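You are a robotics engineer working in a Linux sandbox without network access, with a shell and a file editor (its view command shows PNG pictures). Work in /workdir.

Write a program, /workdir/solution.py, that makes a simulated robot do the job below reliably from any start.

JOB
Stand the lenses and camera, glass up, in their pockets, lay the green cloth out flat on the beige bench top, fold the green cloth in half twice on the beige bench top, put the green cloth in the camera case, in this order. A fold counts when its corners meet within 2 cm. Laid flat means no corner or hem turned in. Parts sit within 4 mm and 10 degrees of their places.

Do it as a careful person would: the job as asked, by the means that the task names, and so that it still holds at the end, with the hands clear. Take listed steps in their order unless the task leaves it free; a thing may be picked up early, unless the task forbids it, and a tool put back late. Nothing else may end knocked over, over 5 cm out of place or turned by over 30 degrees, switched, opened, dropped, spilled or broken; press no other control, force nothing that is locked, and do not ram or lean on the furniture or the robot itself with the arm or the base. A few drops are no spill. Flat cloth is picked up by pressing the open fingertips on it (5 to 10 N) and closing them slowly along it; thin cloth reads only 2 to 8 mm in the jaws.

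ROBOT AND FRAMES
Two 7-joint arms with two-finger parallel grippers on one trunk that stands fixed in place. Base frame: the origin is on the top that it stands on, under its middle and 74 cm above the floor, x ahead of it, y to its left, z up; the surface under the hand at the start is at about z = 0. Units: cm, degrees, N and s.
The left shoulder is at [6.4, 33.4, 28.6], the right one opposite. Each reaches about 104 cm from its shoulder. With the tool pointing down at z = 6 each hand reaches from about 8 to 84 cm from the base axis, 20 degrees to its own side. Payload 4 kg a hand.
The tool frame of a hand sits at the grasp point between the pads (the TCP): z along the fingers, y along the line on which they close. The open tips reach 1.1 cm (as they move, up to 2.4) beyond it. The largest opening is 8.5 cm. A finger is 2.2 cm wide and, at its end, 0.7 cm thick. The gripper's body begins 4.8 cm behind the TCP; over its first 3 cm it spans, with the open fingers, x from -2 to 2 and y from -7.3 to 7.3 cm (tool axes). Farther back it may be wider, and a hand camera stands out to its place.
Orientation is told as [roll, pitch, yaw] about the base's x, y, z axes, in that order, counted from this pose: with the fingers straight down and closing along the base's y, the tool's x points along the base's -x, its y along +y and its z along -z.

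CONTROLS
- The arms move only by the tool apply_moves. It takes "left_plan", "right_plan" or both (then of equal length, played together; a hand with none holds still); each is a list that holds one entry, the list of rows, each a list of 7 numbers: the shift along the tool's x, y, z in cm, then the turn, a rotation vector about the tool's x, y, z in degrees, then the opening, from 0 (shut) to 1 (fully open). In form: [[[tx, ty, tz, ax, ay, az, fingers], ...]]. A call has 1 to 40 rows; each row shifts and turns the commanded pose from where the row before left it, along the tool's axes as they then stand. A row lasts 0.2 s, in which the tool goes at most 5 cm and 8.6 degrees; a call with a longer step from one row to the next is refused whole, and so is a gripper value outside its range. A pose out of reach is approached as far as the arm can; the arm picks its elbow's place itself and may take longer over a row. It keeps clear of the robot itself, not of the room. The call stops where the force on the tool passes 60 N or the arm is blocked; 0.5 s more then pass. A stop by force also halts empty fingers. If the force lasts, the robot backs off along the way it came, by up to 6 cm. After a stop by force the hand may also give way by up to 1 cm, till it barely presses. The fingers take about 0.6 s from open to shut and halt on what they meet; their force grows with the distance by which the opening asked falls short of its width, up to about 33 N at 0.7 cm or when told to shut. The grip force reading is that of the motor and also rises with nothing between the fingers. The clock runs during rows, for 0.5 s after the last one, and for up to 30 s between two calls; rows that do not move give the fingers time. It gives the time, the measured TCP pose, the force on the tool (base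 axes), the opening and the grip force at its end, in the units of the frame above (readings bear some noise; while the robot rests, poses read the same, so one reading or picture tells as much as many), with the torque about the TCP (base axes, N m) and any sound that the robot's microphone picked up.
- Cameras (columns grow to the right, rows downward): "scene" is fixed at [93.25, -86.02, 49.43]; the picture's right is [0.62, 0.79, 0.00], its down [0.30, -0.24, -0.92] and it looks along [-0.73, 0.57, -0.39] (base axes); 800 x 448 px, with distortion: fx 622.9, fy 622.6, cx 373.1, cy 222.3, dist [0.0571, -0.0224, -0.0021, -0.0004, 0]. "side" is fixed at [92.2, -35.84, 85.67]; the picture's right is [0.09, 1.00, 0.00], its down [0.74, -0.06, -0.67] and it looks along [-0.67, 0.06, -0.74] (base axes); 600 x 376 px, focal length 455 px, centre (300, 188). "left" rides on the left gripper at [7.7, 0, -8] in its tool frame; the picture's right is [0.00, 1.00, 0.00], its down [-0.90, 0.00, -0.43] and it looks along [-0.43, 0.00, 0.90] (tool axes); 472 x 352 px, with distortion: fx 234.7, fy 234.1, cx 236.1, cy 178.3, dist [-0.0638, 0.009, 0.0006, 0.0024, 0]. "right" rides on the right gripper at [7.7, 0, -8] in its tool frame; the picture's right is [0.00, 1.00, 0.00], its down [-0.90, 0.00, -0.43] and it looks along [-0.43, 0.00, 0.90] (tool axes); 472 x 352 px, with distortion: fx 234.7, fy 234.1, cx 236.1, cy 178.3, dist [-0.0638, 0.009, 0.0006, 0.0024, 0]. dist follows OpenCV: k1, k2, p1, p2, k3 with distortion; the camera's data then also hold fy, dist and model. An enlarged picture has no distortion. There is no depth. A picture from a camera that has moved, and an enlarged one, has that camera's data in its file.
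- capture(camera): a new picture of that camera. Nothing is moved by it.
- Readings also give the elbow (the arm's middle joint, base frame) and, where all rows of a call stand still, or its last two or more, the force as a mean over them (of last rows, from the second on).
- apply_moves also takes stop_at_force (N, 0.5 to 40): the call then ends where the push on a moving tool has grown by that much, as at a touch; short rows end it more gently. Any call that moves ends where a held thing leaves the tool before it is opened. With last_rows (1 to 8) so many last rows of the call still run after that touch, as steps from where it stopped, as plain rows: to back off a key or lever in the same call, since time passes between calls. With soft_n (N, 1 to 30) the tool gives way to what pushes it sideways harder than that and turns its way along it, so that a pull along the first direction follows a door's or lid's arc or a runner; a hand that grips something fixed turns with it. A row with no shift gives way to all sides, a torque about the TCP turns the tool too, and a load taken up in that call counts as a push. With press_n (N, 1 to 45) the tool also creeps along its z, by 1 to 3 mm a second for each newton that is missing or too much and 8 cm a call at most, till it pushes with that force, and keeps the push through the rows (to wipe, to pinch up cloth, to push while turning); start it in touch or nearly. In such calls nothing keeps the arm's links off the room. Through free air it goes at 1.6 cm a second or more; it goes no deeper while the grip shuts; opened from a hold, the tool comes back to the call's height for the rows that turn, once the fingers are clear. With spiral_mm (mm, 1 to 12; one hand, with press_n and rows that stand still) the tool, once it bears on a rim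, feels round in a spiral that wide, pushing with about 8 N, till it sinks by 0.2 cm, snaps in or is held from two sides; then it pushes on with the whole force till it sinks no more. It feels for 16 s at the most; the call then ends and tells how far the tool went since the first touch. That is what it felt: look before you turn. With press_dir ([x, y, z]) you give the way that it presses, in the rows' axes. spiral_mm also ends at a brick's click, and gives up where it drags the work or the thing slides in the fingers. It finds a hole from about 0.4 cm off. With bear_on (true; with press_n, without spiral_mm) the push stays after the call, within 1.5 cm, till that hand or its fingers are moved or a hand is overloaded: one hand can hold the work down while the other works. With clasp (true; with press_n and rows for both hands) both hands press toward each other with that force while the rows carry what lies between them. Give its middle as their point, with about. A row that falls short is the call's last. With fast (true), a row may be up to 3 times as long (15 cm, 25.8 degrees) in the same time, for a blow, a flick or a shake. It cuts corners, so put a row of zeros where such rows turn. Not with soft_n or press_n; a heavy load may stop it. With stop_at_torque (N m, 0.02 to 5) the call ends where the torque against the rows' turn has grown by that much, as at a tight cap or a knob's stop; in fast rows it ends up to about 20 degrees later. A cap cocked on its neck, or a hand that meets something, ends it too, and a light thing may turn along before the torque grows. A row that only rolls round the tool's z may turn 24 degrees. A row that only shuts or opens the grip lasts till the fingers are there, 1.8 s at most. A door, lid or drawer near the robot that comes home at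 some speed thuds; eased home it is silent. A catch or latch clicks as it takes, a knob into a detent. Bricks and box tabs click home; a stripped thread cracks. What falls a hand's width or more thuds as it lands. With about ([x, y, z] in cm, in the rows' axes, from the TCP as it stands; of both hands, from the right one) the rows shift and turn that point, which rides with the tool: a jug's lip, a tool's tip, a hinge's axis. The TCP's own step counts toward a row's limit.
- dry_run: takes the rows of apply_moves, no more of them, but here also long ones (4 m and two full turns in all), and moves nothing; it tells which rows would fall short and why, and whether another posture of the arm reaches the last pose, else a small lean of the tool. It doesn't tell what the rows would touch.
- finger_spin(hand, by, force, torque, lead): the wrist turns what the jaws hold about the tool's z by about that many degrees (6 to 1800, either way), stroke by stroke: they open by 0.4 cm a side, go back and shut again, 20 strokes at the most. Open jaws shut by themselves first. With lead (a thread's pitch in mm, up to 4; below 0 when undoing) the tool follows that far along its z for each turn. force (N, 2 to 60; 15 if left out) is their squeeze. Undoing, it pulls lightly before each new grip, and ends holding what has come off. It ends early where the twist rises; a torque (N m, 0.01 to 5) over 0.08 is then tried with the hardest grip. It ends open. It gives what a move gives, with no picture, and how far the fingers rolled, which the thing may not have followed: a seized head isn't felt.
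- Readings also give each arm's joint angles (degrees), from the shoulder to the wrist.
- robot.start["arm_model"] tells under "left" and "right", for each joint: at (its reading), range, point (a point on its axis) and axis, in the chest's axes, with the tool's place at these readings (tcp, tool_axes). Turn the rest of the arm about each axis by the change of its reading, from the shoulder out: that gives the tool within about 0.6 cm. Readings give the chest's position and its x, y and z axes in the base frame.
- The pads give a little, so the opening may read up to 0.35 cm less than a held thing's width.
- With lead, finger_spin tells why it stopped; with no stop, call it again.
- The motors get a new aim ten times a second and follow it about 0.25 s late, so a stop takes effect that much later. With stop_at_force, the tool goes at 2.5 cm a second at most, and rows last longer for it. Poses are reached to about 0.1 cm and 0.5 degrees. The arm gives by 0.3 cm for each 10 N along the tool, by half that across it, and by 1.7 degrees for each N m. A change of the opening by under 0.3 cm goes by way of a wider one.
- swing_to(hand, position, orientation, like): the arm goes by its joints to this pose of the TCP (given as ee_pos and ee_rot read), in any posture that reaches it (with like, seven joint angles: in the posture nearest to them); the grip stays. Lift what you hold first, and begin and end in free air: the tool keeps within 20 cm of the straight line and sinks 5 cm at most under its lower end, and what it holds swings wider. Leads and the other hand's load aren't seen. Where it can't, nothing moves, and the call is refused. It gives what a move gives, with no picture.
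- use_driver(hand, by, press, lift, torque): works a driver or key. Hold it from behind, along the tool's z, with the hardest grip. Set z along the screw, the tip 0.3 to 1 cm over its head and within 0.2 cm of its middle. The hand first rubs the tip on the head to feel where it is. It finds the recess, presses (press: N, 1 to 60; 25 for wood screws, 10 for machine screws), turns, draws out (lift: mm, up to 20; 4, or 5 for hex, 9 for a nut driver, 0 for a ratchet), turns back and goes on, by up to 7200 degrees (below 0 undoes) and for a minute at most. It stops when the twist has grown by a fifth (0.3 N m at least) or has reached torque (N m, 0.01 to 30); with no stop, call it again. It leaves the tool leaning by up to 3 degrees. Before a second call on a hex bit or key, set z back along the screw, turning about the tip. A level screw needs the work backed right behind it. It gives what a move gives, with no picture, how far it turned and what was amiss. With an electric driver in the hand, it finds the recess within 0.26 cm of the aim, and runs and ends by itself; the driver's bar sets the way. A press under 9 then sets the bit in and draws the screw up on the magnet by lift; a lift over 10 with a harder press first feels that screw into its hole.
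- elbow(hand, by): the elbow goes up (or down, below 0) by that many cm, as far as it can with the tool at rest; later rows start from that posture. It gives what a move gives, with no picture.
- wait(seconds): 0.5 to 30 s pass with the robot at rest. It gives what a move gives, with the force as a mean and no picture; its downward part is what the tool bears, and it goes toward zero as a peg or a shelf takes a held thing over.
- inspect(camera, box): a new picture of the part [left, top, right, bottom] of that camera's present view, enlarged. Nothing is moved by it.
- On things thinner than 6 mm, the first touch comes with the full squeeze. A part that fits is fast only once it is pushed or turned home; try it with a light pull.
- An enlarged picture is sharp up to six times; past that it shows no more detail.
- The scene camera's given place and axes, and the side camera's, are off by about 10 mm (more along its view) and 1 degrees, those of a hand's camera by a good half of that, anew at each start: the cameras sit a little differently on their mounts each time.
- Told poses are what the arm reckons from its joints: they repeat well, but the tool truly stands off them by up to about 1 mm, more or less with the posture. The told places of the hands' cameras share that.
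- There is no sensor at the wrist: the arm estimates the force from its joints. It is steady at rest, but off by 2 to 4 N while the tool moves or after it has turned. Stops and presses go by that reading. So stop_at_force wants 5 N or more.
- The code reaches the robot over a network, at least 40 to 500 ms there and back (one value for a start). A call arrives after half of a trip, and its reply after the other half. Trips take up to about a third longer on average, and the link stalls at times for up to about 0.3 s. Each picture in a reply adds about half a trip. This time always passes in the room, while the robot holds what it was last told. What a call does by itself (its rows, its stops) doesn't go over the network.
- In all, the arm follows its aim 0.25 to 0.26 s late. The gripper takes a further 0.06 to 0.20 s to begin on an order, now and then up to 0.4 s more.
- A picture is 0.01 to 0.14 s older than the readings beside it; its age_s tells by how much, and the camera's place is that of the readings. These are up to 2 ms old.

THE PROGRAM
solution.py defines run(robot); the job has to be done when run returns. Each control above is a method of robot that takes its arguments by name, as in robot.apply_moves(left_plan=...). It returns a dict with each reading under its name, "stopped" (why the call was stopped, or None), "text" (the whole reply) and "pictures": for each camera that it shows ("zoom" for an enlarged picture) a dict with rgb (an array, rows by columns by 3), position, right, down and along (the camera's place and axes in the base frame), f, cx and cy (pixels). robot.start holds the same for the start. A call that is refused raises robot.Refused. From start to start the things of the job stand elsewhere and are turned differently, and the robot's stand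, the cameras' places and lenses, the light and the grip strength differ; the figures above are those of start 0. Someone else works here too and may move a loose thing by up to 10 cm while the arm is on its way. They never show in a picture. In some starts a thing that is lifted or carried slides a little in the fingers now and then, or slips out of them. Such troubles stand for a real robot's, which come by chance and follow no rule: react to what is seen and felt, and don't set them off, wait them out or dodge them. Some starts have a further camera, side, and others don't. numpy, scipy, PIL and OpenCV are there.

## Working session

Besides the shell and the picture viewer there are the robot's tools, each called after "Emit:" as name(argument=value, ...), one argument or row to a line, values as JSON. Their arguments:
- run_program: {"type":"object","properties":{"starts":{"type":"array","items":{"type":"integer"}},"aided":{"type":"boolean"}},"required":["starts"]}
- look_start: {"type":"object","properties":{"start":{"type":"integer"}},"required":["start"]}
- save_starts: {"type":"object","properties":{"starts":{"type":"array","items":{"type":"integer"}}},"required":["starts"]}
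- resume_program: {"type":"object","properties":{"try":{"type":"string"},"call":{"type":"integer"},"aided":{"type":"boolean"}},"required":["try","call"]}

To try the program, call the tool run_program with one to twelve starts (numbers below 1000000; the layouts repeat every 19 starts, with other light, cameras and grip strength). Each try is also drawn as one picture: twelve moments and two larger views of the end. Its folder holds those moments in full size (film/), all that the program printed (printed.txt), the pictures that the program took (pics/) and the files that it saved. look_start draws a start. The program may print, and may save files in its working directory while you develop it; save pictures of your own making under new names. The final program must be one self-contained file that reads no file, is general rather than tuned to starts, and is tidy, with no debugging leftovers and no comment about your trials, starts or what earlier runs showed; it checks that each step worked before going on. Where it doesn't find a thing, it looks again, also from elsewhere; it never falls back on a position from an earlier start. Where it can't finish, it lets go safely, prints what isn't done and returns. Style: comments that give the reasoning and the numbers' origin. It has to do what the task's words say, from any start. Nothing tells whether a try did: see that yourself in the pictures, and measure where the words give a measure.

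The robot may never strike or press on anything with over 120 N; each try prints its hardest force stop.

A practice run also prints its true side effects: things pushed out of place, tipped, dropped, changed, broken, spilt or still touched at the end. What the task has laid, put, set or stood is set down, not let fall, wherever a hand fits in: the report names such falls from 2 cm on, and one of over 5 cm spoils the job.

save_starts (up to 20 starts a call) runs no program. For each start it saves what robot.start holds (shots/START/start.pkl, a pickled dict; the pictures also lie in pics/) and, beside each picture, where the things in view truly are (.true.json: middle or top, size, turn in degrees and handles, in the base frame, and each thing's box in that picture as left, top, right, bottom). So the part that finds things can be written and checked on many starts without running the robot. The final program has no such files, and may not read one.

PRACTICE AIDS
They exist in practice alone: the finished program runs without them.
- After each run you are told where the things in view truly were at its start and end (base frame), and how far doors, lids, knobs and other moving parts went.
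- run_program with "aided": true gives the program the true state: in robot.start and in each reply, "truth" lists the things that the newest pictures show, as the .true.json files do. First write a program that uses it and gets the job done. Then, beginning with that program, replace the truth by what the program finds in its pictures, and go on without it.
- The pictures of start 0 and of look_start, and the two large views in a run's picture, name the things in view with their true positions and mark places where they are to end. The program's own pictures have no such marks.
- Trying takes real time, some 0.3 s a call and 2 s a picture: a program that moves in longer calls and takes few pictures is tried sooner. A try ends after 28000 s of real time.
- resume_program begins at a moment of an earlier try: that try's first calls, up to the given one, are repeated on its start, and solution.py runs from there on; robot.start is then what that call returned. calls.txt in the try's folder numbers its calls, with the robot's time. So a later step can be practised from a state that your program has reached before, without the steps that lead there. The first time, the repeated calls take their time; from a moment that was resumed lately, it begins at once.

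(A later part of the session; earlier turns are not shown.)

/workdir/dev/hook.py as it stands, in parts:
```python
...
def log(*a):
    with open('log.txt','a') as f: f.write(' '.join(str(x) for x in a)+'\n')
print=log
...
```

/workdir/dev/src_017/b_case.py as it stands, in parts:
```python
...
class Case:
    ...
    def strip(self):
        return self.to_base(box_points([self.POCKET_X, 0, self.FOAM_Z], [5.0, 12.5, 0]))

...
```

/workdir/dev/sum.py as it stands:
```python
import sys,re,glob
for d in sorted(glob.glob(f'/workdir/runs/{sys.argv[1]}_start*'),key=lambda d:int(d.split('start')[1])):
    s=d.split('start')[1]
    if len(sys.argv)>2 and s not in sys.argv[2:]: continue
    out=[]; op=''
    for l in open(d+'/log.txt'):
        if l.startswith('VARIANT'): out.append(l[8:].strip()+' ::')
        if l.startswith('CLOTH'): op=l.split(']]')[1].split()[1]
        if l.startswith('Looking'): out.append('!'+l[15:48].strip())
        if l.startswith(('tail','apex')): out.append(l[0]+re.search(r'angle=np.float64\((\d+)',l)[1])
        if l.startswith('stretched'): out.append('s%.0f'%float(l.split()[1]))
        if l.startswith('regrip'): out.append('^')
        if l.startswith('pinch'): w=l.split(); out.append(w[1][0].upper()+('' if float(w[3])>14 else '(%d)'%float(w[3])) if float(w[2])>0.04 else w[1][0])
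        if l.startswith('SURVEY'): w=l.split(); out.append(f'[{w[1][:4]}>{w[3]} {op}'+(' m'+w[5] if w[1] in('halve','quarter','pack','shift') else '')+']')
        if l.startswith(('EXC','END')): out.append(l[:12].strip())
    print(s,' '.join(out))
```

Emit:
run_program(
  starts=[62,63,64,65,66,67,68,69,70,71,72,73],
  aided=true,
)

```text
start 62: the program ran to its end; ended at 545 s after 229 calls; force stops 0; side effects: none; picture: runs/018_start62/film.png
truly, at the start (base frame, cm): silver lens middle [45.8, 10.8, 2.8], turned 53.0 degrees; black lens middle [27.7, 6.5, 3.6], turned -69.0 degrees; gold lens middle [54.3, 6.0, 2.1], turned 79.0 degrees; blue camera middle [29.8, 21.2, 2.0], turned 48.0 degrees; green cloth middle [21.8, -78.6, 2.0], its own corners [[21.3, -86.5, 0.1], [12.6, -82.6, 1.3], [27.6, -73.3, 0.3], [23.6, -85.8, 0.1]], 19% lying open; beige bench top top [16.5, -19.5, 0.0], turned 90.0 degrees; camera case top [39.9, -9.0, 1.3], turned 90.0 degrees; camera kit board middle [36.5, -4.5, 0.5], turned 90.0 degrees; camera case middle [36.5, -9.0, 2.2], turned 90.0 degrees
truly, at the end (base frame, cm): silver lens middle [45.8, 10.8, 2.8], turned 53.0 degrees; black lens middle [24.9, -11.8, 4.4], turned -80.0 degrees; gold lens middle [25.0, -6.2, 3.8], turned -54.0 degrees; blue camera middle [24.9, -0.7, 3.7], turned 91.0 degrees; green cloth middle [21.8, -78.6, 2.0], its own corners [[21.3, -86.5, 0.1], [12.6, -82.6, 1.3], [27.6, -73.3, 0.3], [23.6, -85.8, 0.1]], 19% lying open; beige bench top top [16.5, -19.5, 0.0], turned 90.0 degrees; camera case top [39.9, -9.0, 1.3], turned 90.0 degrees

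start 63: the program ran to its end; ended at 1188 s after 498 calls; force stops 0; side effects: none; picture: runs/018_start63/film.png
truly, at the start (base frame, cm): silver lens middle [44.6, 14.4, 1.9], turned 19.0 degrees; black lens middle [51.6, 14.8, 1.4], turned -175.0 degrees; gold lens middle [33.3, 14.7, 1.1], turned -179.0 degrees; blue camera middle [55.5, 5.9, 2.0], turned 180.0 degrees; green cloth middle [28.1, -74.6, 1.9], its own corners [[26.9, -81.3, 0.1], [18.8, -74.3, 0.1], [39.7, -71.5, 0.1], [30.5, -81.5, 0.2]], 22% lying open; camera case top [39.9, -9.0, 1.3], turned 90.0 degrees; camera kit board middle [36.5, -4.5, 0.5], turned 90.0 degrees; camera case middle [36.5, -9.0, 2.2], turned 90.0 degrees
truly, at the end (base frame, cm): silver lens middle [25.0, -17.3, 3.6], turned -164.0 degrees; black lens middle [24.9, -11.7, 4.4], turned -178.0 degrees; gold lens middle [25.0, -6.2, 3.8], turned 138.0 degrees; blue camera middle [25.0, -0.6, 3.7], turned 89.0 degrees; green cloth middle [35.9, -41.0, 0.2], its own corners [[22.7, -25.8, 3.1], [24.2, -57.9, 2.2], [54.8, -56.5, 0.1], [48.7, -22.6, 1.2]], 84% lying open; camera case top [39.9, -9.0, 1.3], turned 90.0 degrees; camera kit board middle [36.5, -4.5, 0.5], turned 90.0 degrees; camera case middle [36.5, -9.0, 2.2], turned 90.0 degrees

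start 64: the program ran to its end; ended at 1331 s after 586 calls; force stops 0; side effects: backdrop on the floor; picture: runs/018_start64/film.png
truly, at the start (base frame, cm): silver lens middle [48.7, 40.1, 2.8], turned -154.0 degrees; black lens middle [21.4, 36.6, 3.6], turned -179.0 degrees; gold lens middle [40.2, 41.5, 3.0], turned -92.0 degrees; blue camera middle [35.6, 39.5, 2.9], turned -159.0 degrees; green cloth middle [28.6, -42.7, 1.8], its own corners [[27.4, -50.4, 0.1], [19.2, -44.1, 0.3], [39.7, -37.8, 0.1], [30.5, -50.1, 0.2]], 26% lying open; beige bench top top [16.5, 10.5, 0.0], turned 90.0 degrees; camera case top [39.9, 21.0, 1.3], turned 90.0 degrees; camera kit board middle [36.5, 25.5, 0.5], turned 90.0 degrees; camera case middle [36.5, 21.0, 2.2], turned 90.0 degrees
truly, at the end (base frame, cm): silver lens middle [24.9, 12.7, 3.6], turned 150.0 degrees; black lens middle [24.9, 18.3, 4.4], turned 148.0 degrees; gold lens middle [24.9, 23.9, 3.8], turned 178.0 degrees; blue camera middle [24.9, 29.4, 3.7], turned 90.0 degrees; green cloth middle [58.5, -74.4, -72.4], its own corners [[47.7, -74.5, -73.9], [59.5, -88.0, -73.2], [54.0, -60.4, -73.9], [51.8, -64.4, -73.9]], 27% lying open; beige bench top top [16.5, 10.5, 0.0], turned 90.0 degrees; camera case top [39.9, 21.0, 1.3], turned 90.0 degrees

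start 65: the program ran to its end; ended at 1093 s after 503 calls; force stops 1, the hardest at 60 N; side effects: backdrop on the floor; picture: runs/018_start65/film.png
truly, at the start (base frame, cm): silver lens middle [35.2, 43.5, 2.4], turned -64.0 degrees; black lens middle [25.1, 37.3, 3.6], turned 90.0 degrees; gold lens middle [32.8, 35.4, 3.0], turned 102.0 degrees; blue camera middle [42.6, 45.4, 1.5], turned -87.0 degrees; green cloth middle [22.5, -44.7, 1.7], its own corners [[17.1, -51.1, 0.1], [12.2, -42.0, 0.1], [34.3, -44.4, 0.1], [21.1, -51.2, 2.8]], 24% lying open; beige bench top top [16.5, 10.5, 0.0], turned 90.0 degrees; camera case top [39.9, 21.0, 1.3], turned 90.0 degrees; camera kit board middle [36.5, 25.5, 0.5], turned 90.0 degrees; camera case middle [36.5, 21.0, 2.2], turned 90.0 degrees
truly, at the end (base frame, cm): silver lens middle [25.0, 12.6, 3.6], turned 98.0 degrees; black lens middle [25.0, 18.2, 4.4], turned 68.0 degrees; gold lens middle [25.0, 23.8, 3.8], turned 133.0 degrees; blue camera middle [24.9, 29.3, 3.7], turned -90.0 degrees; green cloth middle [56.1, -27.8, -73.2], its own corners [[52.3, -39.9, -73.9], [69.8, -22.4, -73.9], [58.8, -38.3, -73.9], [39.2, -37.4, -73.9]], 43% lying open; beige bench top top [16.5, 10.5, 0.0], turned 90.0 degrees; camera case top [39.9, 21.0, 1.3], turned 90.0 degrees

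start 66: the program ran to its end; ended at 1086 s after 500 calls; force stops 0; side effects: none; picture: runs/018_start66/film.png
truly, at the start (base frame, cm): silver lens middle [40.1, 47.8, 1.9], turned 0.0 degrees; black lens middle [35.3, 44.7, 1.4], turned 0.0 degrees; gold lens middle [36.4, 54.1, 2.1], turned 20.0 degrees; blue camera middle [55.5, 36.3, 2.4], turned -109.0 degrees; green cloth middle [24.8, -38.3, 1.6], its own corners [[21.4, -46.1, 0.1], [14.0, -38.5, 1.0], [39.0, -30.8, 0.1], [25.1, -45.9, 0.3]], 28% lying open; beige bench top top [16.5, 10.5, 0.0], turned 90.0 degrees; camera case top [39.9, 21.0, 1.3], turned 90.0 degrees; camera kit board middle [36.5, 25.5, 0.5], turned 90.0 degrees; camera case middle [36.5, 21.0, 2.2], turned 90.0 degrees
truly, at the end (base frame, cm): silver lens middle [24.9, 12.7, 3.6], turned -65.0 degrees; black lens middle [24.9, 18.3, 4.4], turned -137.0 degrees; gold lens middle [24.9, 23.9, 3.8], turned -21.0 degrees; blue camera middle [25.0, 29.4, 3.7], turned -90.0 degrees; green cloth middle [44.6, -24.8, 0.3], its own corners [[54.7, -32.2, 0.1], [51.9, -33.6, 0.2], [52.0, -33.8, 0.1], [53.3, -32.6, 0.9]], 27% lying open; beige bench top top [16.5, 10.5, 0.0], turned 90.0 degrees; camera case top [39.9, 21.0, 1.3], turned 90.0 degrees; camera case middle [36.5, 21.0, 2.2], turned 90.0 degrees; camera kit board middle [36.5, 25.5, 0.5], turned 90.0 degrees

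start 67: the program ran to its end; ended at 1171 s after 477 calls; force stops 0; side effects: none; picture: runs/018_start67/film.png
truly, at the start (base frame, cm): silver lens middle [47.6, 13.6, 2.4], turned -94.0 degrees; black lens middle [38.4, 7.1, 3.6], turned 174.0 degrees; gold lens middle [52.4, 10.8, 3.0], turned -122.0 degrees; blue camera middle [33.6, 14.6, 2.4], turned -169.0 degrees; green cloth middle [24.9, -75.2, 1.8], its own corners [[23.6, -84.9, 0.1], [15.5, -78.7, 0.1], [34.7, -73.0, 0.1], [26.4, -82.2, 0.2]], 24% lying open; beige bench top top [16.5, -19.5, 0.0], turned 90.0 degrees; camera case top [39.9, -9.0, 1.3], turned 90.0 degrees; camera kit board middle [36.5, -4.5, 0.5], turned 90.0 degrees; camera case middle [36.5, -9.0, 2.2], turned 90.0 degrees
truly, at the end (base frame, cm): silver lens middle [24.9, -17.3, 3.6], turned -131.0 degrees; black lens middle [24.9, -11.7, 4.4], turned -171.0 degrees; gold lens middle [25.0, -6.2, 3.8], turned 128.0 degrees; blue camera middle [25.0, -0.7, 3.7], turned -90.0 degrees; green cloth middle [38.3, -41.8, 0.1], its own corners [[56.3, -58.7, 0.1], [54.2, -23.8, 0.1], [20.3, -25.4, 0.1], [21.0, -58.6, 0.2]], 94% lying open; beige bench top top [16.5, -19.5, 0.0], turned 90.0 degrees; camera case top [39.9, -9.0, 1.3], turned 90.0 degrees; camera kit board middle [36.5, -4.5, 0.5], turned 90.0 degrees; camera case middle [36.5, -9.0, 2.2], turned 90.0 degrees

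start 68: the program ran to its end; ended at 1097 s after 516 calls; force stops 0; side effects: none; picture: runs/018_start68/film.png
truly, at the start (base frame, cm): silver lens middle [39.0, 8.5, 2.8], turned 85.0 degrees; black lens middle [25.1, 7.3, 3.6], turned 90.0 degrees; gold lens middle [48.8, 11.4, 3.0], turned -37.0 degrees; blue camera middle [28.1, 22.4, 2.0], turned -46.0 degrees; green cloth middle [27.0, -72.6, 2.0], its own corners [[26.6, -82.1, 0.1], [17.3, -76.5, 0.1], [34.3, -68.1, 0.1], [28.7, -77.9, 1.4]], 24% lying open; beige bench top top [16.5, -19.5, 0.0], turned 90.0 degrees; camera case top [39.9, -9.0, 1.3], turned 90.0 degrees; camera kit board middle [36.5, -4.5, 0.5], turned 90.0 degrees; camera case middle [36.5, -9.0, 2.2], turned 90.0 degrees
truly, at the end (base frame, cm): silver lens middle [24.9, -17.3, 3.6], turned 66.0 degrees; black lens middle [24.9, -11.8, 4.4], turned 55.0 degrees; gold lens middle [24.9, -6.1, 3.8], turned -50.0 degrees; blue camera middle [24.9, -0.7, 3.7], turned -89.0 degrees; green cloth middle [38.8, -8.0, 1.7], its own corners [[48.3, -15.4, 1.9], [47.2, -15.0, 3.0], [46.7, -16.7, 2.0], [46.7, -16.4, 1.4]], 25% lying open; beige bench top top [16.5, -19.5, 0.0], turned 90.0 degrees; camera case top [39.9, -9.0, 1.3], turned 90.0 degrees; camera kit board middle [36.5, -4.5, 0.5], turned 90.0 degrees; camera case middle [36.5, -9.0, 2.2], turned 90.0 degrees

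start 69: the program ran to its end; ended at 1257 s after 585 calls; force stops 0; side effects: backdrop on the floor; picture: runs/018_start69/film.png
truly, at the start (base frame, cm): silver lens middle [54.5, 43.1, 1.9], turned 120.0 degrees; black lens middle [25.1, 37.3, 3.6], turned 90.0 degrees; gold lens middle [35.1, 43.8, 2.1], turned -87.0 degrees; blue camera middle [42.2, 43.6, 2.5], turned -40.0 degrees; green cloth middle [28.9, -43.8, 1.8], its own corners [[25.2, -51.5, 0.1], [18.7, -43.2, 0.5], [36.4, -43.7, 1.6], [31.0, -51.4, 0.1]], 22% lying open; beige bench top top [16.5, 10.5, 0.0], turned 90.0 degrees; camera case top [39.9, 21.0, 1.3], turned 90.0 degrees; camera kit board middle [36.5, 25.5, 0.5], turned 90.0 degrees; camera case middle [36.5, 21.0, 2.2], turned 90.0 degrees
truly, at the end (base frame, cm): silver lens middle [24.9, 12.8, 3.6], turned 68.0 degrees; black lens middle [25.0, 18.3, 4.4], turned 77.0 degrees; gold lens middle [24.9, 23.9, 3.8], turned -163.0 degrees; blue camera middle [25.0, 29.4, 3.7], turned -91.0 degrees; green cloth middle [68.5, -30.2, -73.1], its own corners [[61.8, -7.7, -73.9], [65.4, -37.1, -73.9], [87.8, -35.6, -73.6], [58.7, -40.3, -73.0]], 39% lying open; beige bench top top [16.5, 10.5, 0.0], turned 90.0 degrees; camera case top [39.9, 21.1, 1.3], turned 90.0 degrees

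start 70: the program ran to its end; ended at 1068 s after 488 calls; force stops 0; side effects: none; picture: runs/018_start70/film.png
truly, at the start (base frame, cm): silver lens middle [43.8, 13.5, 2.4], turned 6.0 degrees; black lens middle [47.2, 5.7, 3.6], turned 176.0 degrees; gold lens middle [51.5, 10.7, 3.0], turned 46.0 degrees; blue camera middle [29.3, 22.9, 2.0], turned -13.0 degrees; green cloth middle [28.2, -78.8, 2.0], its own corners [[24.3, -89.9, 0.1], [18.5, -78.2, 0.2], [39.1, -76.5, 1.3], [33.1, -85.4, 0.3]], 20% lying open; beige bench top top [16.5, -19.5, 0.0], turned 90.0 degrees; camera case top [39.9, -9.0, 1.3], turned 90.0 degrees; camera kit board middle [36.5, -4.5, 0.5], turned 90.0 degrees; camera case middle [36.5, -9.0, 2.2], turned 90.0 degrees
truly, at the end (base frame, cm): silver lens middle [24.9, -17.4, 3.6], turned -6.0 degrees; black lens middle [24.9, -11.7, 4.4], turned 159.0 degrees; gold lens middle [24.9, -6.2, 3.8], turned 37.0 degrees; blue camera middle [25.0, -0.7, 3.7], turned 90.0 degrees; green cloth middle [38.3, -41.2, 0.2], its own corners [[22.4, -22.9, 1.2], [19.7, -55.7, 0.7], [54.1, -60.0, 0.1], [56.8, -25.0, 0.5]], 96% lying open; beige bench top top [16.5, -19.5, 0.0], turned 90.0 degrees; camera case top [39.9, -9.0, 1.3], turned 90.0 degrees; camera kit board middle [36.5, -4.5, 0.5], turned 90.0 degrees; camera case middle [36.5, -9.0, 2.2], turned 90.0 degrees

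start 71: the program ran to its end; ended at 1083 s after 506 calls; force stops 1, the hardest at 60 N; side effects: none; picture: runs/018_start71/film.png
truly, at the start (base frame, cm): silver lens middle [37.6, 44.4, 1.9], turned 56.0 degrees; black lens middle [35.5, 51.7, 2.7], turned -39.0 degrees; gold lens middle [55.9, 33.6, 2.1], turned -158.0 degrees; blue camera middle [29.3, 36.7, 2.9], turned -99.0 degrees; green cloth middle [22.5, -39.7, 1.8], its own corners [[22.8, -47.0, 0.1], [13.5, -44.0, 0.1], [30.1, -31.0, 0.1], [26.9, -45.6, 0.2]], 24% lying open; beige bench top top [16.5, 10.5, 0.0], turned 90.0 degrees; camera case top [39.9, 21.0, 1.3], turned 90.0 degrees; camera kit board middle [36.5, 25.5, 0.5], turned 90.0 degrees; camera case middle [36.5, 21.0, 2.2], turned 90.0 degrees
truly, at the end (base frame, cm): silver lens middle [24.9, 12.7, 3.6], turned -13.0 degrees; black lens middle [24.9, 18.3, 4.4], turned -123.0 degrees; gold lens middle [25.0, 23.8, 3.8], turned 78.0 degrees; blue camera middle [24.9, 29.3, 3.7], turned -90.0 degrees; green cloth middle [39.3, 21.1, 1.6], its own corners [[46.5, 11.7, 2.0], [47.2, 12.7, 1.4], [47.8, 12.5, 1.6], [47.4, 12.6, 1.6]], 26% lying open; beige bench top top [16.5, 10.5, 0.0], turned 90.0 degrees; camera case top [39.9, 21.0, 1.3], turned 90.0 degrees; camera case middle [36.5, 21.0, 2.2], turned 90.0 degrees; camera kit board middle [36.5, 25.5, 0.5], turned 90.0 degrees

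start 72: the program ran to its end; ended at 1109 s after 493 calls; force stops 0; side effects: none; picture: runs/018_start72/film.png
truly, at the start (base frame, cm): silver lens middle [40.5, 16.1, 1.8], turned -5.0 degrees; black lens middle [48.2, 15.6, 1.4], turned 178.0 degrees; gold lens middle [31.3, 18.9, 2.1], turned -9.0 degrees; blue camera middle [47.0, 6.6, 2.9], turned -83.0 degrees; green cloth middle [24.3, -77.2, 1.7], its own corners [[18.1, -83.1, 0.1], [14.0, -72.8, 0.4], [39.2, -76.5, 0.3], [22.7, -84.1, 0.9]], 24% lying open; beige bench top top [16.5, -19.5, 0.0], turned 90.0 degrees; camera case top [39.9, -9.0, 1.3], turned 90.0 degrees; camera kit board middle [36.5, -4.5, 0.5], turned 90.0 degrees; camera case middle [36.5, -9.0, 2.2], turned 90.0 degrees
truly, at the end (base frame, cm): silver lens middle [24.9, -17.3, 3.6], turned -86.0 degrees; black lens middle [25.0, -11.8, 4.4], turned 123.0 degrees; gold lens middle [24.9, -6.2, 3.8], turned -15.0 degrees; blue camera middle [25.0, -0.6, 3.7], turned -90.0 degrees; green cloth middle [40.9, -6.5, 1.8], its own corners [[48.4, -16.4, 1.4], [48.7, -14.8, 1.6], [51.7, -6.2, 4.0], [51.1, -9.6, 2.9]], 28% lying open; beige bench top top [16.5, -19.5, 0.0], turned 90.0 degrees; camera case top [39.9, -9.0, 1.3], turned 90.0 degrees; camera case middle [36.5, -9.0, 2.2], turned 90.0 degrees; camera kit board middle [36.5, -4.5, 0.5], turned 90.0 degrees

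start 73: the program ran to its end; ended at 1160 s after 480 calls; force stops 0; side effects: none; picture: runs/018_start73/film.png
truly, at the start (base frame, cm): silver lens middle [52.8, 6.8, 2.8], turned -36.0 degrees; black lens middle [55.6, 14.6, 2.7], turned 106.0 degrees; gold lens middle [39.6, 18.0, 2.1], turned 3.0 degrees; blue camera middle [46.3, 11.4, 2.9], turned 93.0 degrees; green cloth middle [18.4, -73.6, 1.9], its own corners [[19.6, -81.5, 0.1], [9.5, -78.8, 0.7], [25.3, -67.5, 0.1], [24.6, -78.9, 0.1]], 23% lying open; beige bench top top [16.5, -19.5, 0.0], turned 90.0 degrees; camera case top [39.9, -9.0, 1.3], turned 90.0 degrees; camera kit board middle [36.5, -4.5, 0.5], turned 90.0 degrees; camera case middle [36.5, -9.0, 2.2], turned 90.0 degrees
truly, at the end (base frame, cm): silver lens middle [24.9, -17.3, 3.6], turned -72.0 degrees; black lens middle [24.9, -11.8, 4.4], turned 3.0 degrees; gold lens middle [25.0, -6.2, 3.8], turned -94.0 degrees; blue camera middle [24.9, -0.6, 3.7], turned 90.0 degrees; green cloth middle [37.5, -40.0, 0.1], its own corners [[53.4, -21.0, 0.2], [55.6, -55.1, 1.2], [21.5, -58.5, 0.1], [18.5, -24.6, 0.1]], 98% lying open; beige bench top top [16.5, -19.5, 0.0], turned 90.0 degrees; camera case top [39.9, -9.0, 1.3], turned 90.0 degrees; camera kit board middle [36.5, -4.5, 0.5], turned 90.0 degrees; camera case middle [36.5, -9.0, 2.2], turned 90.0 degrees
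```

```bash
cd /workdir/dev; python3 sum.py 018
```

```text
62 
63 [heap>0 0.22] R t83 t85 l l l l !the fingers get no hold of the cl [shak>0 0.19] R t106 t95 t98 L s39 a108 R s31 [shak>1 0.98] L R [halv>2 0.51 m0.6] ^ L R [quar>3 0.27 m3.2] 2.0 :: L R ^ R R R [pack>0 0.27 m6.0] ^ ^ R t103 L s30 a100 r R s29 [shak>0 0.82] ^ R t92 L s39 a109 r R s31 [shak>1 0.98] L R [halv>2 0.51 m0.5] L R [quar>3 0.26 m3.7] 2.5 :: L R [pack>0 0.27 m6.0] ^ R t107 t106 ^ L s39 a112 R s31 [shak>0 0.84]
64 [heap>0 0.26] ^ R t95 t93 L s39 a108 ^ R s30 [shak>0 0.91] ^ l R ^ L [lay_>0 0.9] ^ L R [lay_>1 0.98] L R [halv>2 0.5 m1.2] ^ ^ L R [quar>3 0.25 m2.1] 2.0 :: ^ L R ^ R R ^ R [pack>0 0.27 m11.2] R t85 t88 L s39 a111 R s31 !stopped in row 20 (left hand): th [shak>0 0.59] ^ r r r r !the fingers get no hold of the cl !the cloth isn't to be seen. !the cloth isn't to be seen. !the cloth isn't to be seen. !the cloth isn't to be seen. !the cloth isn't to be seen. !the cloth isn't to be seen. !the cloth isn't to be seen. !the cloth isn't to be seen. !the cloth isn't to be seen. !the cloth isn't to be seen. !the cloth isn't to be seen. !the cloth isn't to be seen. !the cloth isn't to be seen. !the cloth isn't to be seen. !the cloth isn't to be seen. !the cloth isn't to be seen. !the cloth isn't to be seen. !the cloth isn't to be seen. !the cloth isn't to be seen. !the cloth isn't to be seen. !the cloth isn't to be seen. !the cloth isn't to be seen.
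65 !stopped in row 12 (left hand): th !stopped in row 8 (right hand): th !the left hand fell short of its a !stopped in row 5 (left hand): the !the right hand fell short of its [heap>0 0.24] ^ R t80 t79 l l ^ l ^ l !the fingers get no hold of the cl [shak>0 0.18] ^ R t128 t99 t97 l ^ l l l !the fingers get no hold of the cl [shak>0 0.19] R t94 t87 t86 l ^ l ^ l l !the fingers get no hold of the cl [shak>0 0.18] ^ R t105 L s39 a101 R s31 [shak>0 0.88] ^ R t125 L s39 a96 r r R s29 [shak>0 0.92] ^ ^ L R [lay_>1 0.99] ^ L R [halv>2 0.51 m1.9] ^ ^ L R [quar>3 0.25 m1.8] 2.0 :: ^ L R [pack>0 0.26 m3.4] R !stopped in row 24 (right hand): t !the left hand fell short of its a !the left hand fell short of its a !the left hand fell short of its a !the left hand fell short of its a !the left hand fell short of its a !the left hand fell short of its a !the left hand fell short of its a !the left hand fell short of its a !the left hand fell short of its a !the left hand fell short of its a !the left hand fell short of its a !the left hand fell short of its a !the left hand fell short of its a !the left hand fell short of its a !the left hand fell short of its a !the left hand fell short of its a
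66 [heap>0 0.28] R t95 t94 l ^ l ^ L s39 a110 R s31 [shak>0 0.94] L R [lay_>1 1.0] L R [halv>2 0.51 m0.6] ^ L R [quar>3 0.26 m1.7] 2.0 :: L R ^ R ^ R ^ R [pack>0 0.26 m11.0] ^ R t94 l L !stopped in row 24 (left hand): th [shak>0 0.2] R t102 t103 ^ L s39 a107 !the lowest point wasn't the next [shak>0 0.22] ^ R t113 t113 ^ L s39 a162 !the lowest point wasn't the next [shak>0 0.3] R t71 t69 ^ L s39 a108 R s31 [shak>0 0.92] l R L [lay_>0 0.88] ^ ^ L R [lay_>1 0.98] ^ L R [halv>2 0.51 m1.0] ^ ^ L R [quar>0 0.27 m3.1]
67 [heap>0 0.24] R t49 t61 ^ ^ L s39 a106 ^ R s31 [shak>0 0.89] L r R [lay_>1 0.97] L R [halv>2 0.51 m1.6] ^ ^ L R ^ L [quar>3 0.26 m2.2] 2.5 :: ^ ^ ^ L R [pack>4 0.27 m2.4] R t102 L s39 a107 R s31 [shak>0 0.92] ^ ^ l R l L [lay_>1 0.99] L R [halv>2 0.51 m1.2] ^ L R [quar>3 0.26 m3.9] 2.0 :: ^ L R [pack>0 0.26 m4.2] ^ ^ R !the cloth has slipped out. [shak>0 0.41] R t104 L !stopped in row 16 (left hand): th [shak>0 0.16] ^ ^ R t91 L s39 a116 R s31 [shak>0 0.94]
68 !the black lens isn't where it was [heap>0 0.24] R t56 t59 L s39 a97 R s31 [shak>1 0.98] L R [halv>2 0.51 m0.5] ^ L R [quar>3 0.26 m2.8] 2.5 :: ^ L R ^ R ^ R ^ R [pack>0 0.27 m10.9] R t105 ^ L s34 a106 !the lowest point wasn't the next [shak>0 0.26] R t107 t106 ^ l ^ l ^ l ^ L !stopped in row 19 (left hand): th [shak>0 0.3] R t110 t106 L s39 a76 !the lowest point wasn't the next [shak>0 0.27] ^ R t120 t114 ^ L s39 a102 R s31 [shak>0 0.93] ^ ^ L R [lay_>1 0.98] L R [halv>2 0.51 m1.5] ^ L R [quar>3 0.25 m2.0] 2.0 :: ^ L R R ^ R [pack>0 0.25 m2.2]
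69 [heap>0 0.22] R t59 L s39 a108 R s31 [shak>0 0.94] L R [lay_>1 0.99] L R [halv>2 0.51 m1.4] ^ ^ ^ L R [quar>3 0.26 m2.0] 2.0 :: ^ ^ L R ^ L R ^ ^ L R ^ ^ L R [pack>0 0.29 m7.6] ^ R t112 L !stopped in row 11 (left hand): th [shak>0 0.23] R t118 L !stopped in row 18 (left hand): th [shak>0 0.19] ^ R t60 t49 t51 ^ L s39 a100 R s31 [shak>0 0.5] r R !the cloth has slipped out. !the cloth isn't to be seen. !the cloth isn't to be seen. !the cloth isn't to be seen. !the cloth isn't to be seen. !the cloth isn't to be seen. !the cloth isn't to be seen. !the cloth isn't to be seen. !the cloth isn't to be seen. !the cloth isn't to be seen. !the cloth isn't to be seen. !the cloth isn't to be seen. !the cloth isn't to be seen. !the cloth isn't to be seen. !the cloth isn't to be seen. !the cloth isn't to be seen. !the cloth isn't to be seen. !the cloth isn't to be seen. !the cloth isn't to be seen. !the cloth isn't to be seen. [shak>0 0.39] !the cloth can't be got at. [shak>0 0.39] !the cloth can't be got at.
70 [heap>0 0.2] ^ R t75 ^ L s39 a114 ^ R s31 [shak>0 0.98] ^ L R !the cloth has slipped out. [lay_>0 0.98] ^ ^ L R [lay_>1 0.98] L R [halv>2 0.51 m0.9] ^ ^ L R [quar>3 0.26 m3.4] 2.0 :: ^ L R [pack>4 0.27 m2.4] R t121 L s39 a99 ^ r ^ r R s31 [shak>0 0.92] ^ ^ L R [lay_>1 0.97] ^ L R [halv>2 0.51 m1.8] ^ ^ L R L [quar>3 0.25 m1.9] 2.5 :: ^ L R ^ R ^ R ^ R [pack>0 0.28 m7.8] ^ r R t116 L s33 a112 R s31 [shak>0 0.89] ^ L R [lay_>0 0.96]
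71 !stopped in row 7 (right hand): th !stopped in row 6 (left hand): the !the left hand fell short of its a !stopped in row 8 (left hand): the !the right hand fell short of its [heap>0 0.24] ^ R t94 t92 L s39 a108 ^ R s31 [shak>0 0.84] l R l l l !the fingers get no hold of the cl [lay_>0 0.82] ^ ^ L R [lay_>1 0.98] L R [halv>2 0.51 m1.9] ^ ^ L R [quar>3 0.26 m2.4] 2.5 :: ^ ^ L R R ^ R ^ R [pack>0 0.28 m15.2] ^ R t85 L !the cloth has slipped out. [shak>0 0.24] R t107 ^ L s39 a99 !the lowest point wasn't the next [shak>0 0.39] R t107 L s39 a123 R s31 [shak>0 0.97] ^ ^ L R [lay_>1 0.99] L R [halv>2 0.5 m2.2] L R [quar>3 0.26 m2.0] 2.0 :: ^ ^ L R ^ R R R [pack>4 0.26 m1.6]
72 [heap>0 0.24] R t97 t96 l l l ^ l !the fingers get no hold of the cl [shak>0 0.19] r R t96 t101 L s39 a137 !the lowest point wasn't the next [shak>0 0.44] r ^ R t102 L s39 a111 R s26 [shak>0 0.77] R t110 L s27 a129 !the lowest point wasn't the next [shak>0 0.26] R t92 ^ L s39 a129 !the lowest point wasn't the next [shak>0 0.42] R t79 L s39 a97 !the lowest point wasn't the next [shak>0 0.47] R t100 l l L s39 a108 R s31 [shak>1 0.98] L R [halv>2 0.51 m1.1] L R [quar>3 0.27 m3.4] 2.5 :: ^ ^ L R ^ ^ R ^ ^ R ^ R [pack>0 0.28 m11.0]
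73 [heap>0 0.23] ^ R t93 l L s39 a126 !the lowest point wasn't the next [shak>0 0.49] ^ R t101 L s39 a101 r R s31 [shak>1 0.98] L R [halv>2 0.51 m0.6] ^ ^ L R [quar>3 0.26 m2.2] 2.0 :: ^ ^ L R ^ R ^ ^ R ^ R [pack>0 0.29 m16.0] R t100 L s31 a111 r r R s30 [shak>0 0.92] ^ L R [lay_>1 0.97] ^ L R [halv>2 0.5 m1.8] ^ ^ L R [quar>3 0.26 m3.1] 2.5 :: ^ ^ L R R ^ R ^ R [pack>4 0.28 m3.5] R t97 L s39 a103 r R s31 [shak>0 0.98]
```

```bash
cd /workdir/dev; cat > u14.py <<'E'
import sys,glob,re,numpy as np
np.set_printoptions(precision=1,suppress=True,linewidth=200,sign=' ',floatmode='fixed')
what=sys.argv[2]
for d in sorted(glob.glob(f'/workdir/runs/{sys.argv[1]}_start*'),key=lambda d:int(d.split('start')[1])):
    s=d.split('start')[1]; order=None; buf=[]; W={}
    for l in open(d+'/log.txt'):
        if l.startswith('CLOTH'): k=np.array(eval(l[6:l.index(']]')+2]))
        if l.startswith('pinch'): W[l.split()[1][0]]=l.split()[2]
        if l.startswith('HELD'):
            a,b=np.array(eval(l[l.index('['):])); u=(b-a)/np.linalg.norm(b-a); q=k[order]-b; al=q@u; ac=np.linalg.norm(q-np.outer(al,u),axis=1)
            buf.append('      %-5s len %s along %s'%(l.split()[1],ac,al))
        if l.startswith('SURVEY'):
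            w=l.split(); c=np.array(eval(l[l.rindex('[['):]))
            if w[3]=='1': order=[np.linalg.norm(k[:,:2]-q,axis=1).argmin() for q in c]; order=[order[i] for i in (3,0,1,2)]
            if w[1] in('halve','quarter','pack') and order is not None:
                u=c[1]-c[0]; u/=np.linalg.norm(u); M=np.array([u,[-u[1],u[0]]]).T; q=(k[order,:2]-c[1])@M
                if w[1]=='halve': prev='halve top-bottom L %s R %s'%(q[0]-q[1],q[3]-q[2])
                else:
                    now='      laid  len %s along %s -> %s'%(q[:,1],q[:,0],w[5])
                    if w[1]==what: print(s,prev.strip(),W); print('\n'.join(buf[-3:]+[now]))
                    prev=now
            buf=[]
E
echo "order: top->bottom FL NL NR FR"; python3 u14.py 018 quarter
```

```text
order: top->bottom FL NL NR FR
63 halve top-bottom L [ 0.4 -0.1] R [ 0.3  0.4] {'r': '0.28', 'l': '0.4'}
      pinch len [ 14.4  14.8  14.5  14.8] along [ 1.8  1.9  2.7  2.9]
      hang  len [ 14.8  16.2  14.6  14.8] along [ 1.7  1.1  2.2  2.6]
      hang  len [ 14.8  16.2  14.3  14.8] along [ 1.8  1.3  2.5  3.0]
      laid  len [ 17.7  18.8  16.3  16.7] along [-1.8 -2.5 -0.7 -0.3] -> 3.2
63 halve top-bottom L [ 0.1 -0.2] R [-0.2 -0.1] {'r': '0.28', 'l': '0.28'}
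      pinch len [ 14.6  14.8  16.0  15.8] along [ 1.8  1.8  0.1 -0.0]
      hang  len [ 14.8  15.1  17.3  14.8] along [ 2.3  1.4 -3.5 -2.1]
      hang  len [ 14.8  15.1  17.5  14.6] along [ 2.2  1.4 -1.8 -0.4]
      laid  len [ 16.2  16.4  18.3  15.3] along [ 0.9  0.6 -2.0  0.3] -> 3.7
64 halve top-bottom L [ 1.1 -0.2] R [ 0.8  0.1] {'r': '0.31', 'l': '0.28'}
      pinch len [ 14.3  15.8  13.8  14.3] along [ 1.7  1.9  2.3  2.6]
      hang  len [ 13.4  14.9  14.8  15.1] along [ 2.3  3.3  2.2  2.7]
      hang  len [ 13.5  14.9  14.8  15.0] along [ 2.3  3.4  2.3  2.7]
      laid  len [ 17.3  18.4  16.5  16.8] along [-0.9 -0.4 -0.3 -0.0] -> 2.1
65 halve top-bottom L [ 1.7 -0.8] R [-0.6 -0.0] {'r': '0.29', 'l': '0.43'}
      pinch len [ 12.7  14.4  14.8  14.0] along [ 2.0  2.8  2.4  2.5]
      hang  len [ 13.0  14.9  14.7  14.0] along [ 1.8  2.8  2.4  2.7]
      hang  len [ 13.1  15.1  14.8  14.1] along [ 1.7  2.7  2.2  2.6]
      laid  len [ 16.4  17.7  17.2  16.4] along [-1.5 -0.3 -0.3 -0.3] -> 1.8
66 halve top-bottom L [ 0.0 -0.1] R [-0.4  0.4] {'r': '0.27', 'l': '0.27'}
      pinch len [ 14.5  14.5  14.8  14.1] along [ 2.8  2.8  2.2  2.7]
      hang  len [ 14.5  14.9  15.1  13.8] along [ 3.2  2.8  2.4  3.3]
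      hang  len [ 14.5  15.0  15.2  13.8] along [ 3.2  2.9  2.5  3.3]
      laid  len [ 17.7  17.9  17.9  16.5] along [-0.4 -0.4 -1.2 -0.2] -> 1.7
66 halve top-bottom L [ 0.5 -0.4] R [ 0.2  0.2] {'r': '0.27', 'l': '0.27'}
      pinch len [ 14.6  15.4  14.4  14.7] along [ 1.7  1.9  2.3  2.6]
      hang  len [ 14.9  16.5  14.4  14.6] along [ 1.6  1.3  2.2  2.8]
      hang  len [ 14.9  16.5  14.5  14.6] along [ 1.6  1.3  2.3  2.8]
      laid  len [ 17.9  19.3  16.5  16.6] along [-0.9 -1.3  0.1  0.3] -> 3.1
67 halve top-bottom L [ 0.7 -0.7] R [-1.3  0.4] {'r': '0.27', 'l': '0.27'}
      pinch len [ 13.6  14.2  14.9  13.5] along [ 2.5  3.2  2.3  2.6]
      hang  len [ 14.0  15.2  16.3  14.0] along [ 2.4  1.8  0.8  1.9]
      hang  len [ 14.0  15.2  16.2  13.9] along [ 2.3  1.8  0.9  2.2]
      laid  len [ 16.9  17.9  18.2  16.6] along [-0.7 -0.3 -1.7 -0.8] -> 2.2
67 halve top-bottom L [-0.7 -0.3] R [-1.1  0.6] {'r': '0.27', 'l': '0.27'}
      pinch len [ 14.7  13.9  13.9  12.8] along [ 2.2  2.5  3.3  3.6]
      hang  len [ 14.8  14.7  16.5  14.2] along [ 2.3  1.7 -2.2  1.3]
      hang  len [ 14.8  14.6  17.3  14.0] along [ 2.3  1.6 -0.4  2.6]
      laid  len [ 17.5  17.4  18.9  15.8] along [-0.6 -0.8 -2.4 -0.1] -> 3.9
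68 halve top-bottom L [ 0.2  0.3] R [ 0.2  0.1] {'r': '0.25', 'l': '0.29'}
      pinch len [ 14.4  14.5  14.3  14.5] along [ 3.0  2.8  2.7  2.7]
      hang  len [ 14.4  16.4  14.7  14.8] along [ 2.7  1.4  2.2  2.8]
      hang  len [ 14.1  16.4  14.4  14.8] along [ 3.1  1.4  2.7  2.9]
      laid  len [ 18.0  19.0  16.6  16.7] along [-0.3 -1.3  0.0  0.2] -> 2.8
68 halve top-bottom L [-1.1 -0.1] R [-1.1  0.1] {'r': '0.29', 'l': '0.25'}
      pinch len [ 14.3  13.9  15.2  14.1] along [ 2.1  2.3  2.1  2.2]
      hang  len [ 14.7  14.4  16.5  14.4] along [ 2.4  2.1  1.2  2.2]
      hang  len [ 14.6  14.3  16.4  14.3] along [ 2.5  2.3  1.4  2.4]
      laid  len [ 17.4  17.4  18.4  16.6] along [-0.8 -0.8 -1.6 -0.8] -> 2.0
69 halve top-bottom L [-0.4  0.1] R [-1.4  0.0] {'r': '0.28', 'l': '0.28'}
      pinch len [ 14.9  14.9  15.4  13.9] along [ 2.4  2.3  1.8  1.8]
      hang  len [ 15.0  15.2  16.4  14.0] along [ 2.4  1.6  0.3  1.5]
      hang  len [ 15.0  15.0  16.2  13.9] along [ 2.6  1.6  0.8  1.9]
      laid  len [ 17.8  17.8  18.0  16.3] along [-0.5 -0.6 -2.1 -1.1] -> 2.0
70 halve top-bottom L [ 0.5 -0.3] R [ 0.7  0.3] {'r': '0.29', 'l': '0.29'}
      pinch len [ 14.1  15.1  14.0  14.7] along [ 2.1  2.2  2.3  2.6]
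      hang  len [ 14.4  16.3  14.3  15.0] along [ 1.6  1.2  1.9  2.6]
      hang  len [ 14.5  16.4  14.4  15.0] along [ 1.6  1.2  2.0  2.7]
      laid  len [ 17.4  19.1  16.1  16.8] along [-1.1 -1.8 -0.2  0.2] -> 3.4
70 halve top-bottom L [ 1.3 -1.0] R [-0.3 -0.0] {'r': '0.35', 'l': '0.35'}
      pinch len [ 13.4  14.7  14.4  14.0] along [ 0.6  1.7  1.6  1.5]
      hang  len [ 13.4  15.0  14.9  14.2] along [ 0.9  1.9  0.8  1.0]
      hang  len [ 13.7  15.1  15.0  14.3] along [ 0.8  1.8  0.8  1.4]
      laid  len [ 16.4  17.4  16.5  15.8] along [-1.7 -0.4 -0.7 -0.5] -> 1.9
71 halve top-bottom L [ 0.4 -0.3] R [-1.5 -0.0] {'r': '0.25', 'l': '0.28'}
      pinch len [ 13.9  14.7  15.6  13.7] along [ 2.1  2.2  1.8  2.1]
      hang  len [ 14.5  15.1  16.6  14.1] along [ 2.7  2.1  1.0  1.6]
      hang  len [ 14.4  15.1  16.6  14.1] along [ 2.7  2.1  0.9  1.8]
      laid  len [ 17.1  17.7  18.6  16.8] along [-0.4 -0.5 -1.8 -1.0] -> 2.4
71 halve top-bottom L [-0.6 -0.3] R [-1.8 -0.2] {'r': '0.28', 'l': '0.28'}
      pinch len [ 14.6  14.2  15.7  13.6] along [ 2.0  2.2  2.0  1.8]
      hang  len [ 14.8  14.9  16.7  14.3] along [ 2.4  1.8  1.0  1.3]
      hang  len [ 14.8  14.9  16.7  14.3] along [ 2.5  1.9  1.0  1.2]
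      laid  len [ 17.4  17.3  18.6  16.7] along [-0.4 -0.4 -1.5 -0.8] -> 2.0
72 halve top-bottom L [ 0.1 -0.2] R [ 0.0  0.0] {'r': '0.28', 'l': '0.28'}
      pinch len [ 14.6  15.0  14.4  14.3] along [ 2.0  1.9  2.1  2.3]
      hang  len [ 15.1  16.4  14.4  14.4] along [ 1.6  0.7  1.5  2.3]
      hang  len [ 15.0  16.3  14.3  14.3] along [ 1.6  0.7  1.9  2.5]
      laid  len [ 17.9  18.9  15.9  16.3] along [-1.1 -1.8 -0.4  0.2] -> 3.4
73 halve top-bottom L [-0.1 -0.2] R [-0.2  0.4] {'r': '0.28', 'l': '0.28'}
      pinch len [ 14.7  14.6  14.4  13.5] along [ 2.3  2.5  2.1  2.6]
      hang  len [ 14.6  14.8  15.9  14.6] along [ 2.6  2.8  0.8  2.3]
      hang  len [ 14.6  14.7  15.9  14.7] along [ 2.7  2.8  0.8  2.4]
      laid  len [ 17.7  17.7  18.4  17.0] along [-0.4 -0.3 -2.2 -0.5] -> 2.2
73 halve top-bottom L [ 0.1 -1.1] R [-0.6  1.6] {'r': '0.28', 'l': '0.25'}
      pinch len [ 14.4  14.6  15.1  14.1] along [ 1.4  2.5  1.3  2.8]
      hang  len [ 15.0  15.3  15.0  14.1] along [ 0.6  1.2  1.0  2.9]
      hang  len [ 15.0  15.4  15.0  14.2] along [ 0.4  1.1  1.2  2.9]
      laid  len [ 17.6  17.8  17.2  16.0] along [-2.0 -1.1 -1.6  0.2] -> 3.1
```

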